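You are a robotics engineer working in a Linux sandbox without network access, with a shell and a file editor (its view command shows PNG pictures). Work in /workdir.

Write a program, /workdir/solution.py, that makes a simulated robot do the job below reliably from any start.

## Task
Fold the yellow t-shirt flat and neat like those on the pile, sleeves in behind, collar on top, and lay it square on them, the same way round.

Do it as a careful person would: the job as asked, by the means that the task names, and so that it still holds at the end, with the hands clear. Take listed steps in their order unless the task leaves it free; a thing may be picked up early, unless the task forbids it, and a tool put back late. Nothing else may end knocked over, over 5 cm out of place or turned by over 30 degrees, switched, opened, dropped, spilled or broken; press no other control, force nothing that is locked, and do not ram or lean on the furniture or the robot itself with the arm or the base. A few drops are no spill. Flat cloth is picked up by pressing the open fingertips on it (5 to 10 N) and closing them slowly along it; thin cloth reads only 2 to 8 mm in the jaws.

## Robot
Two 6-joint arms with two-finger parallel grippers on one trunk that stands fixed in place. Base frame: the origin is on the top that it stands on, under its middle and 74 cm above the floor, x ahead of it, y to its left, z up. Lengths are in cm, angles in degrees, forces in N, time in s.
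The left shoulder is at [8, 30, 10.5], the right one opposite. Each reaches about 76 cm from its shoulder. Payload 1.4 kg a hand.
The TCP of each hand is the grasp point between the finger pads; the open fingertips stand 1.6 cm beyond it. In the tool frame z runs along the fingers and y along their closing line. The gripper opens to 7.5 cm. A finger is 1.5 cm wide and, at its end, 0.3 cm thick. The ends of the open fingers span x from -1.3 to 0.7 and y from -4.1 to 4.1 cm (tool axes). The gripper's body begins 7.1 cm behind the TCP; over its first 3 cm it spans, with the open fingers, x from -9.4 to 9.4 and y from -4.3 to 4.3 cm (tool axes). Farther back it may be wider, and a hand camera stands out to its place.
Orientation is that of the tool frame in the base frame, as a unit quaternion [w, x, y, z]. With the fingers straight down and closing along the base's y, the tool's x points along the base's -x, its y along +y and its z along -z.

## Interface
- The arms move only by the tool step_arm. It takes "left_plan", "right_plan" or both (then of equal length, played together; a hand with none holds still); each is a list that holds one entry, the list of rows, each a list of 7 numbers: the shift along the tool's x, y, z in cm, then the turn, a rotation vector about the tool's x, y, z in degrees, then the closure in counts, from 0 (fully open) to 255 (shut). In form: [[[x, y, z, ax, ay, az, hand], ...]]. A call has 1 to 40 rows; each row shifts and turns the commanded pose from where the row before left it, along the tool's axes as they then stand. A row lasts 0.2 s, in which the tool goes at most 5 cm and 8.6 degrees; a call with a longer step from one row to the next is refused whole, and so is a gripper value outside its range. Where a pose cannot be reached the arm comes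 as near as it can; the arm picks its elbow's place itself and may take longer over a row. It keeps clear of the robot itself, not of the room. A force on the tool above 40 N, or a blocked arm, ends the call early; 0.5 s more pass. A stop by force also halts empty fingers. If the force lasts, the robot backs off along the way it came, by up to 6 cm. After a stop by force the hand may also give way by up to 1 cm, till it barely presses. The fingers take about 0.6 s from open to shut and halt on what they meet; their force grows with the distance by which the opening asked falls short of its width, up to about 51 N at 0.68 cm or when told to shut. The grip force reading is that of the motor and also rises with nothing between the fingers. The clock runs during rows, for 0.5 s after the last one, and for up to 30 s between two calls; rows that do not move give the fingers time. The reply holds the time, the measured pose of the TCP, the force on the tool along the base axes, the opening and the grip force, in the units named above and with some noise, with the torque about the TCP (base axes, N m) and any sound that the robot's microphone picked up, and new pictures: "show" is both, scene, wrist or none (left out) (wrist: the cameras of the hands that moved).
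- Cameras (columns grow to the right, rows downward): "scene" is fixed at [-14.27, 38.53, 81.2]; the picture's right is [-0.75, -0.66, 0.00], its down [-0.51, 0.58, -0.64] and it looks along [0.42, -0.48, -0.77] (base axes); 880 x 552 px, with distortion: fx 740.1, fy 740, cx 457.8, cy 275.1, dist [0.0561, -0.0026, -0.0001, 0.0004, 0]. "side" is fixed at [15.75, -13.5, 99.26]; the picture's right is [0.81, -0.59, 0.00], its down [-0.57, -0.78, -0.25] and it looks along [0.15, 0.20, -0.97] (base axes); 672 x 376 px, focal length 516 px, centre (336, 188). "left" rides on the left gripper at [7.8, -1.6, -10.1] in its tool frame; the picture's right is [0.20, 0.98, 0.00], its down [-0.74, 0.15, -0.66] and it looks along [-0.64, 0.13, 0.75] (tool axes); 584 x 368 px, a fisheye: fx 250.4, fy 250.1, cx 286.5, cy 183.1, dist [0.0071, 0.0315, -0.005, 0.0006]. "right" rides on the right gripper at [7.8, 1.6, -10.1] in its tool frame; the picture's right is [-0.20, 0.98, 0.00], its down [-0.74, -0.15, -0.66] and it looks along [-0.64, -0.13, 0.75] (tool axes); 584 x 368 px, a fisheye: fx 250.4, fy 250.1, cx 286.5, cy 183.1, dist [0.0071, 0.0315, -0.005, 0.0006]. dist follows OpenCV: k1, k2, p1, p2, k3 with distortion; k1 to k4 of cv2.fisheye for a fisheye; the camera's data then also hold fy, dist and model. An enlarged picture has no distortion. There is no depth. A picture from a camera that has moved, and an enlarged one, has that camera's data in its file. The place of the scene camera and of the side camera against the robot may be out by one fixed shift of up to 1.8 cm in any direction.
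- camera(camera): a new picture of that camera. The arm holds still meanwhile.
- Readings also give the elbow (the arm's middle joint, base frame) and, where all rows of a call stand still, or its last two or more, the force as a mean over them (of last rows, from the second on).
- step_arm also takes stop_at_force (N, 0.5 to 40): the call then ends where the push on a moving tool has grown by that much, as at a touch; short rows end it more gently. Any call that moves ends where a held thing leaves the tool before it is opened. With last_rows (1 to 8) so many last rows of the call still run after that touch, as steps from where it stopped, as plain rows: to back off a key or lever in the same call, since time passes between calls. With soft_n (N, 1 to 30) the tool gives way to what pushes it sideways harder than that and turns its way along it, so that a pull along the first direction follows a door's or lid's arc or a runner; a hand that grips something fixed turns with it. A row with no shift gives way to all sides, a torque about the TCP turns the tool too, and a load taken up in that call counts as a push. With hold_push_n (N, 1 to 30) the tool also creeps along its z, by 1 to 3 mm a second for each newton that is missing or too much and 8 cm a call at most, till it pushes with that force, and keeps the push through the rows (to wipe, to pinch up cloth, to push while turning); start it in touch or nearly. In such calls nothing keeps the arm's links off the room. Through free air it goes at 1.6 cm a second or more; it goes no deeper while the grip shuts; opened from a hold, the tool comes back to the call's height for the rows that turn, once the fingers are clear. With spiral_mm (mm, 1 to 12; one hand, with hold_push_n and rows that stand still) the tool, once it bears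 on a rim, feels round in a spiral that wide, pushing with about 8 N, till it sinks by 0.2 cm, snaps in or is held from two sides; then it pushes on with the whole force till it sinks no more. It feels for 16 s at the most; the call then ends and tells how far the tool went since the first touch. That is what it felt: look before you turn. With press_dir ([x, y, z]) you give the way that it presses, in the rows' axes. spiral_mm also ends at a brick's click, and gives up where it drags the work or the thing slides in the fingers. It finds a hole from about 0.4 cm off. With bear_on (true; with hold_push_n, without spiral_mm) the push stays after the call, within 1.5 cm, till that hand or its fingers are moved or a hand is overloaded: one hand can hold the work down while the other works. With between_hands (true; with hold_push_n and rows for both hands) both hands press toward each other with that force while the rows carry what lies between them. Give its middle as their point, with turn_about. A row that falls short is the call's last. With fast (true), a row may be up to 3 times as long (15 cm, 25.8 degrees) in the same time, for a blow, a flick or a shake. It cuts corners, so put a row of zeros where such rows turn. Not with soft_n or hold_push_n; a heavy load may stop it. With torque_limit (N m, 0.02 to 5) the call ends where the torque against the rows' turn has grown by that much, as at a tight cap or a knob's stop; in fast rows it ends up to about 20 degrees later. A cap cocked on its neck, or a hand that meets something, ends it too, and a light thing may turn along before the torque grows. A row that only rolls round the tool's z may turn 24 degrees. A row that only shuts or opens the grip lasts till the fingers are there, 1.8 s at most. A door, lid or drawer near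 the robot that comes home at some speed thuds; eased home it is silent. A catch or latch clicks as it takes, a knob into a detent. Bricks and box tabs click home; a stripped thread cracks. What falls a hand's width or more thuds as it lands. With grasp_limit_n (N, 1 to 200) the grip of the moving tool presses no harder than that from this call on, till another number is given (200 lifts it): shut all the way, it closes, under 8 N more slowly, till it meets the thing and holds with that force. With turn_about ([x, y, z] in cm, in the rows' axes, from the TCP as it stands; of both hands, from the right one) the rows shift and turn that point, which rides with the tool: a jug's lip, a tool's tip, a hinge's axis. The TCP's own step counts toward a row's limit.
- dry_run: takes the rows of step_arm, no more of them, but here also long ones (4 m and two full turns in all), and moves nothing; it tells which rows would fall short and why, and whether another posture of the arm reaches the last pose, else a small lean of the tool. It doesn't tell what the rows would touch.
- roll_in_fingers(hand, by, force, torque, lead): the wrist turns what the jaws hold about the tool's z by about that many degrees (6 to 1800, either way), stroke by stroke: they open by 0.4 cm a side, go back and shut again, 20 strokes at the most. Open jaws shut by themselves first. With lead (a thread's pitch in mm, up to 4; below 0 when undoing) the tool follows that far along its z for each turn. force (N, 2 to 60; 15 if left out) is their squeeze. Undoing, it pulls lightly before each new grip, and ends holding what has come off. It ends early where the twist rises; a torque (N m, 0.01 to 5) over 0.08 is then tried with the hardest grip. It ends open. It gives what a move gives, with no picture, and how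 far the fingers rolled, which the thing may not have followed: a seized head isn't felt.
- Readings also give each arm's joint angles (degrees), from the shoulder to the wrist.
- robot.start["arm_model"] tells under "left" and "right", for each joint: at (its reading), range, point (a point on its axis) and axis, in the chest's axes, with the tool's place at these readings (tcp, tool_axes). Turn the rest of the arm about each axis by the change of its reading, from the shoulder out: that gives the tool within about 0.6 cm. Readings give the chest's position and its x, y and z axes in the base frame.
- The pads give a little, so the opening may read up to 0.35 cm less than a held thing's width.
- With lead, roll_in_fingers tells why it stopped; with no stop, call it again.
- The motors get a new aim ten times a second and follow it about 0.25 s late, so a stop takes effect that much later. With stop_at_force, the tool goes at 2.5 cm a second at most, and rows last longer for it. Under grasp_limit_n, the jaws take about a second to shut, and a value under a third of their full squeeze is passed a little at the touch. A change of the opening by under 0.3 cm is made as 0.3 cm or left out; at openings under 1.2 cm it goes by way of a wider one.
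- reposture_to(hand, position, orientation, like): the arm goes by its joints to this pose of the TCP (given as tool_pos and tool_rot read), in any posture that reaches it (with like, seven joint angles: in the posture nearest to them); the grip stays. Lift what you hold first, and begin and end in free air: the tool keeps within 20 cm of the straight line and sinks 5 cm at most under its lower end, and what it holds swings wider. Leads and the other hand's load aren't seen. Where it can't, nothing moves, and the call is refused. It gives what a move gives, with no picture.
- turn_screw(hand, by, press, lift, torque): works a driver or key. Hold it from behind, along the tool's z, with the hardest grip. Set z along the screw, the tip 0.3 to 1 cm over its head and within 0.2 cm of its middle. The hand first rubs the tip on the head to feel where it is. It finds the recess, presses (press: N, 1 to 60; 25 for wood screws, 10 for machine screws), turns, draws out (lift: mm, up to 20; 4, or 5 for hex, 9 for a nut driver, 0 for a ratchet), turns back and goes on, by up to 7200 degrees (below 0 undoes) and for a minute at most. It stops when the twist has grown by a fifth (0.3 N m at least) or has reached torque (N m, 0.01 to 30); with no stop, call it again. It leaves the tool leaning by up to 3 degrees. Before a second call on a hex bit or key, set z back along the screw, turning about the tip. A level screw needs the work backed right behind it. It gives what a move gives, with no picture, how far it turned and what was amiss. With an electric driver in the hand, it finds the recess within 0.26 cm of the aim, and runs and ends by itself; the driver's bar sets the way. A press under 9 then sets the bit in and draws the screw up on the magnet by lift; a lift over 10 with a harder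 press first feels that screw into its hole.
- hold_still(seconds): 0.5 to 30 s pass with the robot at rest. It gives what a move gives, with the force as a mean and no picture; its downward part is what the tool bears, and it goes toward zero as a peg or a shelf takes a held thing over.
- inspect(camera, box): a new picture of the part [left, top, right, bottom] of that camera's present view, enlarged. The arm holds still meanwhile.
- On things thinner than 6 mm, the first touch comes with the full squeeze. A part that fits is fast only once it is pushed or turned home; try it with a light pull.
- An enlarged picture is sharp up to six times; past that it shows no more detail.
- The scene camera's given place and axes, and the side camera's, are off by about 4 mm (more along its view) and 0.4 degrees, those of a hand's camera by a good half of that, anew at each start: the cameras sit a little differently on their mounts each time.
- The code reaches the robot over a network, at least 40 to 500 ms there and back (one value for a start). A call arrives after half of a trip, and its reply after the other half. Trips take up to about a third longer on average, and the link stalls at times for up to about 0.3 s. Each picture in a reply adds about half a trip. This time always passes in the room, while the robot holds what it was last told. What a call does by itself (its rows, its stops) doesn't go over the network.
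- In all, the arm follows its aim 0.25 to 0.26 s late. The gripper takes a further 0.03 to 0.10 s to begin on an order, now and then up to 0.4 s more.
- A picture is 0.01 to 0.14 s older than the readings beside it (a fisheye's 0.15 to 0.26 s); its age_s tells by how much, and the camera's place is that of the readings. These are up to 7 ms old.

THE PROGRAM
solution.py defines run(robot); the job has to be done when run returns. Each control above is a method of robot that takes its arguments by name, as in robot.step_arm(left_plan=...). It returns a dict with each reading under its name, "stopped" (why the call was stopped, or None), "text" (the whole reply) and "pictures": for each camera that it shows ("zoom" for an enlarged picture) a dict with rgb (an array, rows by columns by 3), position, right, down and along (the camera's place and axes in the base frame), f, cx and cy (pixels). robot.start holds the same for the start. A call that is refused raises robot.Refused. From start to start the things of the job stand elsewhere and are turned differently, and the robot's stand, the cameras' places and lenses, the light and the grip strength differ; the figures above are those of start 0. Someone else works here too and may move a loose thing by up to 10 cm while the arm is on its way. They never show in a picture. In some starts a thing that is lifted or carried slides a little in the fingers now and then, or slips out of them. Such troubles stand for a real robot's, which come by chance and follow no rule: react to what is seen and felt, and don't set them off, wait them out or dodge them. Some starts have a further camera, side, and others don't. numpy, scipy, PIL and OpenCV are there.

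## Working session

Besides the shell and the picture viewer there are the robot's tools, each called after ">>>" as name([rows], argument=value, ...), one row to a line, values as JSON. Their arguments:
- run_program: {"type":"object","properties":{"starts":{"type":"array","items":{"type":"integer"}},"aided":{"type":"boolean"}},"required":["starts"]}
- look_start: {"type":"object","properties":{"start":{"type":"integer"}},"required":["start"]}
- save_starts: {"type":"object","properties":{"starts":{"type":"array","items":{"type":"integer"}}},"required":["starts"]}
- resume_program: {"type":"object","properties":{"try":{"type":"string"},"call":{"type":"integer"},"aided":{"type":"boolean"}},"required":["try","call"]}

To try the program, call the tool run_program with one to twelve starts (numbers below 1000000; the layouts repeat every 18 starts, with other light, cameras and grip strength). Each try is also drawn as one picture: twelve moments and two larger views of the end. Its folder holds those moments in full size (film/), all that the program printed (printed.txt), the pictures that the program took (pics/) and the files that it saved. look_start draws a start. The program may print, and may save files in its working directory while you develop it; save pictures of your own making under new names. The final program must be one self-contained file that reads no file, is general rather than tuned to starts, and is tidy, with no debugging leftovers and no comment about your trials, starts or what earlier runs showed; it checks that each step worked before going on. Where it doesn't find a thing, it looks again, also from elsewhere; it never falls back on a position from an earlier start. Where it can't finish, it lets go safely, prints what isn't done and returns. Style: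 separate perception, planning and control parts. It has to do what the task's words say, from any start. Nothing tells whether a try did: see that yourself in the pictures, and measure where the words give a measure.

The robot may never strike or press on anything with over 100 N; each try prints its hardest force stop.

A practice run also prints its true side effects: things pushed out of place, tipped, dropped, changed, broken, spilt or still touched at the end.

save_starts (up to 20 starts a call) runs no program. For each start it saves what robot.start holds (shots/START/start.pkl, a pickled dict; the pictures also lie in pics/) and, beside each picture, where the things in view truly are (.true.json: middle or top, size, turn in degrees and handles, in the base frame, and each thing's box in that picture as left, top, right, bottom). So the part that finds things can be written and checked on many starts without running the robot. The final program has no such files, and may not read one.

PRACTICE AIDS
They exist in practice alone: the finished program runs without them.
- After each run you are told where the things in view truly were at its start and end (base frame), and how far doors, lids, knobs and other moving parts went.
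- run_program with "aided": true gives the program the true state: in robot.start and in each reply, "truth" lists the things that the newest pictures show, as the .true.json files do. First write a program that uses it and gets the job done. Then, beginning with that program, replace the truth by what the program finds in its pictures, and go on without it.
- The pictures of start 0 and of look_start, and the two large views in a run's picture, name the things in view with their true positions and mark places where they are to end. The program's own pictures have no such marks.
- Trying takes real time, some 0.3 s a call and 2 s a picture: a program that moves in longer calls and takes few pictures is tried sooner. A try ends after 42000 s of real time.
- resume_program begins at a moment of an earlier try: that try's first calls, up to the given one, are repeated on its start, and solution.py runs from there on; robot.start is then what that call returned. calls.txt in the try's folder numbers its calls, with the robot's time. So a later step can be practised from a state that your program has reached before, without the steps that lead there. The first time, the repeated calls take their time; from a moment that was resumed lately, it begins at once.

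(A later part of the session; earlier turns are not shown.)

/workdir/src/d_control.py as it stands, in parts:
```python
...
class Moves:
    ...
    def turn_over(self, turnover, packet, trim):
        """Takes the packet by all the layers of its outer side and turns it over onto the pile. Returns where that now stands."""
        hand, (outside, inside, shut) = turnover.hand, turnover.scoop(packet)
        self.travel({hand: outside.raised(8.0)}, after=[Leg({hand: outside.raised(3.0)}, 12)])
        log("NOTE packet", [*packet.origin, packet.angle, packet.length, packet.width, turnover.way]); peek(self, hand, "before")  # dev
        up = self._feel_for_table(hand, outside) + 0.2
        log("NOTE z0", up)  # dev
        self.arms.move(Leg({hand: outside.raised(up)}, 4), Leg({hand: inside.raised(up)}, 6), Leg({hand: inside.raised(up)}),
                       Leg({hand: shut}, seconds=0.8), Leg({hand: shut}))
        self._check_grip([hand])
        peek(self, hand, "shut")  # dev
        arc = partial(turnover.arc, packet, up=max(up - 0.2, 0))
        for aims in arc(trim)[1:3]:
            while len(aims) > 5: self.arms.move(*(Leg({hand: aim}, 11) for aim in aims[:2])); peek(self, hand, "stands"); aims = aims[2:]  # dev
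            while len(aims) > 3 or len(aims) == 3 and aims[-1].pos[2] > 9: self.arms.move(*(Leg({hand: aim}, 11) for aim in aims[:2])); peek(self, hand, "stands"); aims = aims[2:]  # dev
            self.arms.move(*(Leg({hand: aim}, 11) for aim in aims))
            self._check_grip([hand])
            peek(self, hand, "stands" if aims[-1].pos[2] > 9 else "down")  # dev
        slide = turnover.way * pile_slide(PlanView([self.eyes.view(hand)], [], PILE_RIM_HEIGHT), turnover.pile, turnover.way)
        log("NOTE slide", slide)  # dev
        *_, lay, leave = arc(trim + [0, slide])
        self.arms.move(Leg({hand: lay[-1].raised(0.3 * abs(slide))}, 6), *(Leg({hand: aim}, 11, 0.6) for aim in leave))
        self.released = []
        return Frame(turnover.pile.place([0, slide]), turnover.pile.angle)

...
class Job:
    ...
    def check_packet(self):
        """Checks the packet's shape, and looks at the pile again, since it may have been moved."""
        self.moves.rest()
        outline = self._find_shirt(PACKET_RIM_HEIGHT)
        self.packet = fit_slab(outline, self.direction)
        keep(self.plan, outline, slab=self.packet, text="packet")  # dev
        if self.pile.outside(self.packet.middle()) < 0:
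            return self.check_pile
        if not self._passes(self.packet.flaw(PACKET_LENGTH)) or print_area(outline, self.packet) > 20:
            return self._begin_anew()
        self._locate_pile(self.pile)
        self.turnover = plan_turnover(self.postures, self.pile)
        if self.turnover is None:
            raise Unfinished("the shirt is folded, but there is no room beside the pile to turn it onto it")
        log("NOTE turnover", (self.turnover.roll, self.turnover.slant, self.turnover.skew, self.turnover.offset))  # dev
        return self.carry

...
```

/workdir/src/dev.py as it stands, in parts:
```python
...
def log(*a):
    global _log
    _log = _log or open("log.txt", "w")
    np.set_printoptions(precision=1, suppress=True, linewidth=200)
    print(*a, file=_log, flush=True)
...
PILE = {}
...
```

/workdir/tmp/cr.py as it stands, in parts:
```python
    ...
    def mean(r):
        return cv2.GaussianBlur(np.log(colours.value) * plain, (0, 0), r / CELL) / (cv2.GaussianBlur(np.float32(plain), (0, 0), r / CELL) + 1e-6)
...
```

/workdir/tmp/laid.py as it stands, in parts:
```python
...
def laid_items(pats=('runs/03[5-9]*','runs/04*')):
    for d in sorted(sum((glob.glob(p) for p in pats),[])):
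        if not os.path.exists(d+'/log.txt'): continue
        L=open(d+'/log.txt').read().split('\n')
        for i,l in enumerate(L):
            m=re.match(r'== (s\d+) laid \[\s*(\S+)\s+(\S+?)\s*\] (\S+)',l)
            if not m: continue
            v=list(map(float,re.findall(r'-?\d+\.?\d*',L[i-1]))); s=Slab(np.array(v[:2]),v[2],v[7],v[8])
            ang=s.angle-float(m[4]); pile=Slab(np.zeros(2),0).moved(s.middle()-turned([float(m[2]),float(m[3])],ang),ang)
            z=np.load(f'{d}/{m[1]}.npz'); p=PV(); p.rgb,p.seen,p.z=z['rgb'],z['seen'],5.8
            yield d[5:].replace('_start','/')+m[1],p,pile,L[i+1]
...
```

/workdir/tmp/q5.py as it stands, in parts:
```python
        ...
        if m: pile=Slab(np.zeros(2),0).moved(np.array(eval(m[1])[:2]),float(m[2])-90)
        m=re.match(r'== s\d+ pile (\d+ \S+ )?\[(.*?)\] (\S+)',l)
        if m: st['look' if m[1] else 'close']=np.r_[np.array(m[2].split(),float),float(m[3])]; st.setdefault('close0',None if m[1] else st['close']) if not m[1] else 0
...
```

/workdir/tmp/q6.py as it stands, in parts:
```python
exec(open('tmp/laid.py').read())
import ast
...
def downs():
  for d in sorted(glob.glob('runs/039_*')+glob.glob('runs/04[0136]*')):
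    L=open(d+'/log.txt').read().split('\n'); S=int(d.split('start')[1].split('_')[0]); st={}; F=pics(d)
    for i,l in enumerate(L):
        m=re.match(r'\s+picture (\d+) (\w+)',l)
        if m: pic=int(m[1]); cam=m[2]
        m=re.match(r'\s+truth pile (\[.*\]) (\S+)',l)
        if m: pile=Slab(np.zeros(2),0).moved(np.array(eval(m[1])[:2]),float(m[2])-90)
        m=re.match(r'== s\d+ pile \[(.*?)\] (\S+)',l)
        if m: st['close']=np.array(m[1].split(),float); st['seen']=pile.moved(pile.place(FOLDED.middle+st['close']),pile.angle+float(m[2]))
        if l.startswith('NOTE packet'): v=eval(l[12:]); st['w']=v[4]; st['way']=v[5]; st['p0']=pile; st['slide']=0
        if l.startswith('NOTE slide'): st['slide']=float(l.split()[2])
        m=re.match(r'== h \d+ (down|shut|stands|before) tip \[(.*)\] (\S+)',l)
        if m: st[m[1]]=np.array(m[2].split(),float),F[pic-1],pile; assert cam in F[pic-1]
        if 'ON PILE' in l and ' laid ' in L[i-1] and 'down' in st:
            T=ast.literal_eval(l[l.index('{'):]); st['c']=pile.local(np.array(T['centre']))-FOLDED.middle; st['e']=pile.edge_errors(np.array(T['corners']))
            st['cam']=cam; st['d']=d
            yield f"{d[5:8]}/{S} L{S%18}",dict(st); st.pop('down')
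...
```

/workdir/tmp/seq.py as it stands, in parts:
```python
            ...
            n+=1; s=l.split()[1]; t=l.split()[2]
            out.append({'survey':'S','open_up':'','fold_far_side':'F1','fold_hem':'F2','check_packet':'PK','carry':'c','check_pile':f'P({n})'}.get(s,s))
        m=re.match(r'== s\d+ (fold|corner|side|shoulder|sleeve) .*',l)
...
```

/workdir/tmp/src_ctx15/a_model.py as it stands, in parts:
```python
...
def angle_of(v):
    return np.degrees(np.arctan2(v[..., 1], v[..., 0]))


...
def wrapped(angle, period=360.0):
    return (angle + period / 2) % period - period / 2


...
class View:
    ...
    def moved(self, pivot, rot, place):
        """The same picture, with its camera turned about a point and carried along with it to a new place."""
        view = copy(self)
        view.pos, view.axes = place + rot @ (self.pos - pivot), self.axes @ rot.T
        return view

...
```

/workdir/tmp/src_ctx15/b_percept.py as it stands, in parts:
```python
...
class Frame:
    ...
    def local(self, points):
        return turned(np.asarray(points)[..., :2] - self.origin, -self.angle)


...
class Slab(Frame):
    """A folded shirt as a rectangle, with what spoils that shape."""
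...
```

```bash
cd /workdir && cat > tmp/q7.py <<'EOF'
exec(open('tmp/laid.py').read())
import ast
def ang(C,pile):
    C=pile.local(np.array(C)); m=C.mean(0); C=C[np.argsort(angle_of(C-m))]   # (-,-),(+,-),(+,+),(-,+)
    return angle_of(C[1]-C[0]+C[2]-C[3]), wrapped(angle_of(C[2]-C[1])-90)
R=[]
for d in sorted(glob.glob('runs/039_*')+glob.glob('runs/04[013-9]*')+glob.glob('runs/05*')):
    if not os.path.exists(d+'/log.txt'): continue
    L=open(d+'/log.txt').read().split('\n'); S=int(d.split('start')[1].split('_')[0]); st={}
    if S%18 in (7,9): continue
    for i,l in enumerate(L):
        m=re.match(r'\s+truth pile (\[.*\]) (\S+)',l)
        if m: pile=Slab(np.zeros(2),0).moved(np.array(eval(m[1])[:2]),float(m[2])-90)
        m=re.match(r'== s\d+ pile (\d+ \S+ )?\[(.*?)\] (\S+)',l)
        if m: st['look' if m[1] else 'close']=np.r_[np.array(m[2].split(),float),float(m[3])]
        if 'ON PILE' in l: T=ast.literal_eval(l[l.index('{'):])
        if l.startswith('NOTE turnover'): st['T']=eval(l[14:])
        if l.startswith('NOTE packet'):
            v=eval(l[12:]); pk=Slab(np.array(v[:2]),*v[2:5]); st['pk']=wrapped(pk.angle-pile.angle); st['pkT']=ang(T['corners'],pile); st['L']=pk.length; st['go']=1
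        if 'ON PILE' in l and ' laid ' in L[i-1]:
            nxt=[x for x in L[i:] if x.startswith('STEP')]
            if st.get('go') and (not nxt or 'check_pile' not in nxt[0] or 0):
                m=re.match(r'== (s\d+) laid \[(.*?)\] (\S+)',L[i-1]); st['go']=0
                print(f"{d[5:8]}/{S:<4d} L{S%18:<2d} sk{st['T'][2]:3d} off {st['T'][3]:4.1f} len {st['L']:.1f} pile look {st['look'][2]:4.1f} close {st['close'][2]:4.1f} pk seen {st['pk']:5.1f} true {st['pkT'][0]:5.1f}/{st['pkT'][1]:5.1f} -> true {ang(T['corners'],pile)[0]:5.1f}/{ang(T['corners'],pile)[1]:5.1f} seen {m[3]:>3s} [{m[2]}]")
EOF
python tmp/q7.py | sort -k2.2n
```

```text
039/55   L1  sk 30 off  0.0 len 21.8 pile look  2.6 close  2.1 pk seen   0.6 true  -2.9/ -2.9 -> true  -4.1/ -3.9 seen  -5 [1.2 0.2]
040/72   L0  sk  0 off  0.0 len 21.5 pile look  1.3 close  0.4 pk seen  -1.3 true  -1.5/  1.2 -> true  -2.4/ -3.2 seen  -1 [-0.7  0.6]
040/74   L2  sk  0 off  7.5 len 22.1 pile look  0.3 close -0.0 pk seen  -1.3 true   0.0/ -2.6 -> true  -1.7/ -0.5 seen  -1 [-0.4  1. ]
040/75   L3  sk 20 off -3.0 len 21.9 pile look  3.2 close  5.5 pk seen   6.0 true   1.7/  5.5 -> true   2.6/  0.9 seen  -2 [-0.7  1.5]
040/77   L5  sk-10 off  7.5 len 21.8 pile look  5.7 close  4.4 pk seen   4.2 true  -2.9/ -1.7 -> true   2.5/  4.3 seen   3 [-1.   0.8]
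040/83   L11 sk 10 off  0.0 len 21.1 pile look  0.7 close -0.1 pk seen  -1.4 true  -1.3/ -3.4 -> true   5.0/  1.3 seen   4 [ 0.4 -0.4]
041/102  L12 sk  0 off  3.0 len 22.3 pile look  3.0 close  2.2 pk seen   2.1 true   1.1/  2.4 -> true  31.0/ 38.7 seen  28 [2.9 9.5]
041/103  L13 sk 30 off  0.0 len 21.1 pile look -0.8 close  0.4 pk seen  -0.7 true  -2.1/ -2.9 -> true   2.5/  2.7 seen   6 [-1.8  5.6]
041/104  L14 sk 10 off  0.0 len 20.9 pile look  2.5 close  3.6 pk seen   2.8 true  -1.7/ -2.2 -> true   0.1/ -9.8 seen   3 [-1.5  2.6]
041/106  L16 sk 20 off  0.0 len 22.4 pile look -2.1 close -2.8 pk seen  -3.3 true  -4.4/ -1.3 -> true   6.0/  2.3 seen   6 [0.7 2.7]
041/92   L2  sk  0 off  9.0 len 21.6 pile look  0.7 close  0.8 pk seen  -1.0 true  -0.6/ -1.8 -> true   7.9/-10.1 seen  32 [-1.1  3.5]
041/93   L3  sk 20 off -3.0 len 21.6 pile look  2.5 close  5.4 pk seen   5.0 true  -2.0/  0.7 -> true  20.8/  4.9 seen   9 [-1.6  5. ]
043/121  L13 sk 30 off  0.0 len 20.7 pile look  2.9 close  0.5 pk seen  -1.1 true  -2.8/ -5.7 -> true   1.5/  4.3 seen   2 [0.1 1.5]
043/122  L14 sk 10 off  0.0 len 21.4 pile look  0.5 close  3.1 pk seen   3.1 true  -1.3/  1.0 -> true   2.7/  2.6 seen   2 [0.6 0.6]
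043/130  L4  sk  0 off  3.0 len 21.5 pile look  2.6 close -0.7 pk seen  -0.7 true  -0.9/ -0.3 -> true  -2.1/  0.3 seen  -3 [-0.7  0.9]
046/89   L17 sk 20 off  0.0 len 21.4 pile look  2.7 close -0.8 pk seen  -1.5 true  -2.0/ -1.7 -> true   4.4/  1.5 seen   5 [0.2 1.8]
046/96   L6  sk 20 off  0.0 len 20.9 pile look  0.6 close  1.6 pk seen   2.0 true   0.4/  1.4 -> true  -3.5/ -4.1 seen  -4 [-0.2 -1.3]
047/109  L1  sk 30 off  0.0 len 22.3 pile look  2.3 close  2.8 pk seen   2.4 true  -0.6/  2.4 -> true   5.5/  5.4 seen   4 [-0.3  1.3]
047/112  L4  sk  0 off  3.0 len 21.5 pile look  2.0 close -0.2 pk seen   0.5 true   0.2/ -1.6 -> true   0.3/  5.9 seen   0 [-0.   0.4]
047/112  L4  sk  0 off  3.0 len 21.7 pile look  1.0 close -0.2 pk seen   0.5 true   3.5/ -0.7 -> true   2.3/  4.2 seen   1 [-0.4 -0.8]
047/113  L5  sk-10 off  9.0 len 21.4 pile look  4.7 close  2.9 pk seen   1.7 true  -4.0/ -3.4 -> true   6.4/  9.6 seen   8 [ 0.6 -1.7]
047/114  L6  sk 20 off  0.0 len 20.9 pile look  0.9 close  1.7 pk seen   1.1 true   1.8/ -3.1 -> true   0.9/  6.2 seen   0 [-0.2 -2. ]
047/114  L6  sk 20 off  0.0 len 22.8 pile look  1.6 close  1.3 pk seen   0.7 true  -0.8/ -0.4 -> true  -5.4/ -4.8 seen  -6 [0.1 1.1]
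047/116  L8  sk 20 off  0.0 len 21.5 pile look -0.5 close  1.1 pk seen   1.3 true  -0.2/ -0.3 -> true   3.0/  6.1 seen   4 [-0.8 -0.8]
047/118  L10 sk 10 off  0.0 len 21.7 pile look  4.1 close  3.0 pk seen   3.1 true  -0.6/ -1.8 -> true   9.0/ 10.2 seen   9 [-0.   1.5]
047/118  L10 sk 10 off  0.0 len 22.0 pile look  4.1 close  1.9 pk seen   1.1 true  -5.7/ -3.7 -> true   5.7/  3.0 seen   5 [ 0.4 -0.4]
047/120  L12 sk-10 off  0.0 len 22.4 pile look  2.5 close  3.4 pk seen   4.0 true  -0.4/ -2.4 -> true   7.1/  4.3 seen   1 [-0.6  0.1]
047/120  L12 sk-10 off  0.0 len 22.9 pile look  2.7 close  3.2 pk seen   3.0 true   1.1/  3.5 -> true   0.3/ -1.3 seen  -3 [ 0.  -0.6]
047/123  L15 sk 10 off  0.0 len 23.1 pile look -1.9 close -1.9 pk seen  -1.3 true   1.2/ -0.6 -> true  -9.6/  9.7 seen -10 [-0.3 -0.4]
047/123  L15 sk 10 off  0.0 len 23.3 pile look -0.3 close -1.9 pk seen  -1.7 true   2.7/  2.0 -> true -10.7/ -8.3 seen -11 [0.1 0.3]
047/124  L16 sk 20 off  0.0 len 20.8 pile look -2.5 close -2.9 pk seen  -2.4 true  -0.3/ -1.1 -> true  -1.9/ -2.2 seen  -3 [-0.9 -0.6]
047/124  L16 sk 20 off  0.0 len 22.4 pile look -2.3 close -2.8 pk seen  -4.6 true  -2.8/ -1.9 -> true  -3.3/ -1.2 seen  -3 [-0.4 -1.5]
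047/125  L17 sk 20 off  0.0 len 21.5 pile look  2.6 close -0.6 pk seen  -1.5 true  -1.2/ -2.3 -> true   5.0/  7.1 seen   5 [-0.2  1.9]
047/139  L13 sk 30 off  0.0 len 20.7 pile look  0.8 close  0.2 pk seen  -0.3 true   0.2/ -3.6 -> true  -0.5/  1.0 seen  -1 [0.  0.2]
047/139  L13 sk 30 off  0.0 len 23.2 pile look  0.6 close  0.6 pk seen  -2.2 true  -2.8/ -1.7 -> true   2.4/  4.9 seen  -0 [-0.4  1.8]
047/140  L14 sk 10 off  0.0 len 21.2 pile look  2.3 close  4.4 pk seen   3.9 true  -3.7/ -0.2 -> true  -0.8/  1.8 seen   2 [ 0.4 -0.9]
```

```bash
cd /workdir && wc -l src/*.py && cat src/dev.py && cat build.py
```

```text
   254 src/a_model.py
   436 src/b_percept.py
   682 src/c_plan.py
   619 src/d_control.py
    79 src/dev.py
  2070 total

import time, os, sys
_log = None
def log(*a):
    global _log
    _log = _log or open("log.txt", "w")
    np.set_printoptions(precision=1, suppress=True, linewidth=200)
    print(*a, file=_log, flush=True)
TRUTH = {}
PILE = {}
CAP, REDO = 560, True
_p = [0]
def log_picture(camera, reply):
    _p[0] += 1
    log(f"      picture {_p[0]} {camera} t={reply.get('time')}")
def true_pile():
    a = PILE["yaw"] - 90
    return Slab(np.array(PILE["centre"][:2]) - FOLDED_LENGTH / 2 * heading(a), a)
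def around(p, r=18):
    c = np.rint(p); return (c[0] - r, c[0] + r, c[1] - r, c[1] + r)
def keep_pile(plan, m):
    text = f"pile {m.score:.0f} {m.fit.mean():.2f}" if hasattr(m, "fit") else "pile"
    if PILE: t = true_pile(); text += f" {t.local(m.place(FOLDED.middle)) - FOLDED.middle} {wrapped(m.angle - t.angle):.1f}"
    keep(plan, None, m if hasattr(m, "fit") else None, also=None if hasattr(m, "fit") else m, text=text, box=around(np.clip(m.place(FOLDED.middle), (-1, -66), (46, 66))))
def keep_laid(plan, outline, slab, ref):
    keep(plan, outline, slab=slab, text=f"laid {ref.local(slab.middle()) - [ref.length / 2, 0]} {wrapped(slab.angle - ref.angle):.0f} P{print_area(outline, slab):.0f}", box=around(ref.middle(), 20), k=4, also=ref)
    local_truth()
def check_cap(job, step, cap=None):
    if step == job.open_up and job.arms.reading["time"] > (CAP if cap is None or REDO else cap): raise Unfinished("cap")
def local_truth():
    if PILE:
        t = true_pile(); log("   ON PILE", t.local(np.array(TRUTH["own_corners"] + [TRUTH["neck"]])).round(1).tolist(), {k: v for k, v in TRUTH.items() if k not in ("name", "own_corners", "neck", "box")})
def log_truth(r):
    for t in r.get("truth", []):
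        if "teal" in t["name"] and (t["centre"], t["yaw"]) != (PILE.get("centre"), PILE.get("yaw")):
            PILE.update(t); log("      truth pile", t["centre"], t["yaw"])
    t = [t for t in r.get("truth", []) if t["name"].startswith("yellow")]
    if t and t[0].get("own_corners") != TRUTH.get("own_corners"):
        TRUTH.update(t[0])
        log("      truth", t[0].get("own_corners"), "neck", t[0].get("neck"), "open", t[0].get("lies_open"), "top", t[0].get("top_z"))
def sketch(plan, outline=None, match=None, grasps=(), text="", box=(2, 54, -36, 36), k=2, truth=None, slab=None, also=None):
    i0, i1 = [int((v - GRID_ORIGIN[0]) / CELL) for v in box[:2]]; j0, j1 = [int((v - GRID_ORIGIN[1]) / CELL) for v in box[2:]]
    im = cv2.resize(plan.rgb[i0:i1 + 1, j0:j1 + 1][::-1, ::-1, ::-1].copy(), None, fx=k, fy=k, interpolation=cv2.INTER_CUBIC)
    px = lambda p: (int(round((box[3] - p[1]) / CELL * k + k / 2)), int(round((box[1] - p[0]) / CELL * k + k / 2)))
    if outline is not None:
        for p, s in zip(outline.rim[::2], outline.sure[::2]): cv2.circle(im, px(p), 0, (255, 255, 255) if s else (0, 0, 255), -1)
    if match is not None:
        for p, f in zip(match.place((OPEN if len(match.fit) == len(OPEN.points) else FOLDED).points), match.fit): cv2.circle(im, px(p), 2 if f > .5 else 1, (0, 255, 0) if f > .5 else (255, 0, 255), -1)
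    if slab is not None:
        cv2.polylines(im, [np.array([px(p) for p in slab.place(np.array([[0, -.5], [1, -.5], [1, .5], [0, .5]]) * [slab.length, slab.width])])], True, (255, 0, 255), 1)
        text += f" {slab.length:.1f}x{slab.width:.1f} tp{slab.taper:.1f} sk{slab.skew:.1f} ov{slab.overhang:.1f} f{slab.fill:.2f} c{slab.collar:.1f}"
        log("   slab", slab.origin, round(float(slab.angle), 1), text)
    if also is not None:
        cv2.polylines(im, [np.array([px(p) for p in also.place(np.array([[0, -.5], [1, -.5], [1, .5], [0, .5]]) * [also.length, also.width])])], True, (0, 255, 0), 1)
    for g in grasps:
        d = heading(g.closing) * g.gap / 2
        cv2.line(im, px(g.point - d), px(g.point + d), (0, 0, 255), 2)
    truth = truth or TRUTH
    if truth.get("own_corners"):
        for n, p in zip("hhssn", truth["own_corners"] + [truth["neck"]]): cv2.putText(im, n, (px(p)[0] - 4, px(p)[1] + 4), 0, .5, (0, 0, 0), 1)
    cv2.putText(im, text, (4, im.shape[0] - 8), 0, .55, (0, 0, 0), 3); cv2.putText(im, text, (4, im.shape[0] - 8), 0, .55, (255, 255, 255), 1)
    return im
_n = [0]
def keep(plan, outline=None, match=None, grasps=(), text="", **k):
    _n[0] += 1
    cv2.imwrite(f"s{_n[0]:02d}.jpg", sketch(plan, outline, match, grasps, text, **k))
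    np.savez_compressed(f"s{_n[0]:02d}.npz", rgb=plan.rgb, seen=plan.seen, truth=np.array(TRUTH["own_corners"] + [TRUTH["neck"]] if TRUTH.get("own_corners") else []))
    log(f"== s{_n[0]:02d}", text, [(g.point, round(float(g.closing)), g.gap) for g in grasps])
def first_step(job): return None
def start_number():
    try: return int(os.getcwd().split("start")[-1].split("_")[0])
    except ValueError: return 0
_s = [0]
def peek(moves, hand, tag):
    im = moves.eyes.view(hand).rgb[..., ::-1].copy(); cv2.putText(im, tag, (6, 360), 0, .7, (0, 0, 255), 2)
    _s[0] += 1; cv2.imwrite(f"h{_s[0]:02d}.jpg", im); log("== h", _s[0], tag, "tip", moves.arms.tip(hand), moves.arms.width(hand))
VARIANT = [(10.5, 4, 20), (10.5, 5, 0), (11.7, 4, 10)][start_number() // 18 % 3]
FORCE = [1.1]
def forced(): return FORCE.pop() if FORCE else 0
import glob,sys
src=''.join(open(f).read()+'\n' for f in sorted(glob.glob('/workdir/src/[a-d]_*.py')))
if 'final' in sys.argv:
    src=''.join(l for l in src.splitlines(True) if not l.rstrip().endswith('# dev')).rstrip()+'\n'
else:
    src+=open('/workdir/src/dev.py').read()
    for a in sys.argv[1:]: src+=open(a).read()
open('/workdir/solution.py','w').write(src)
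```

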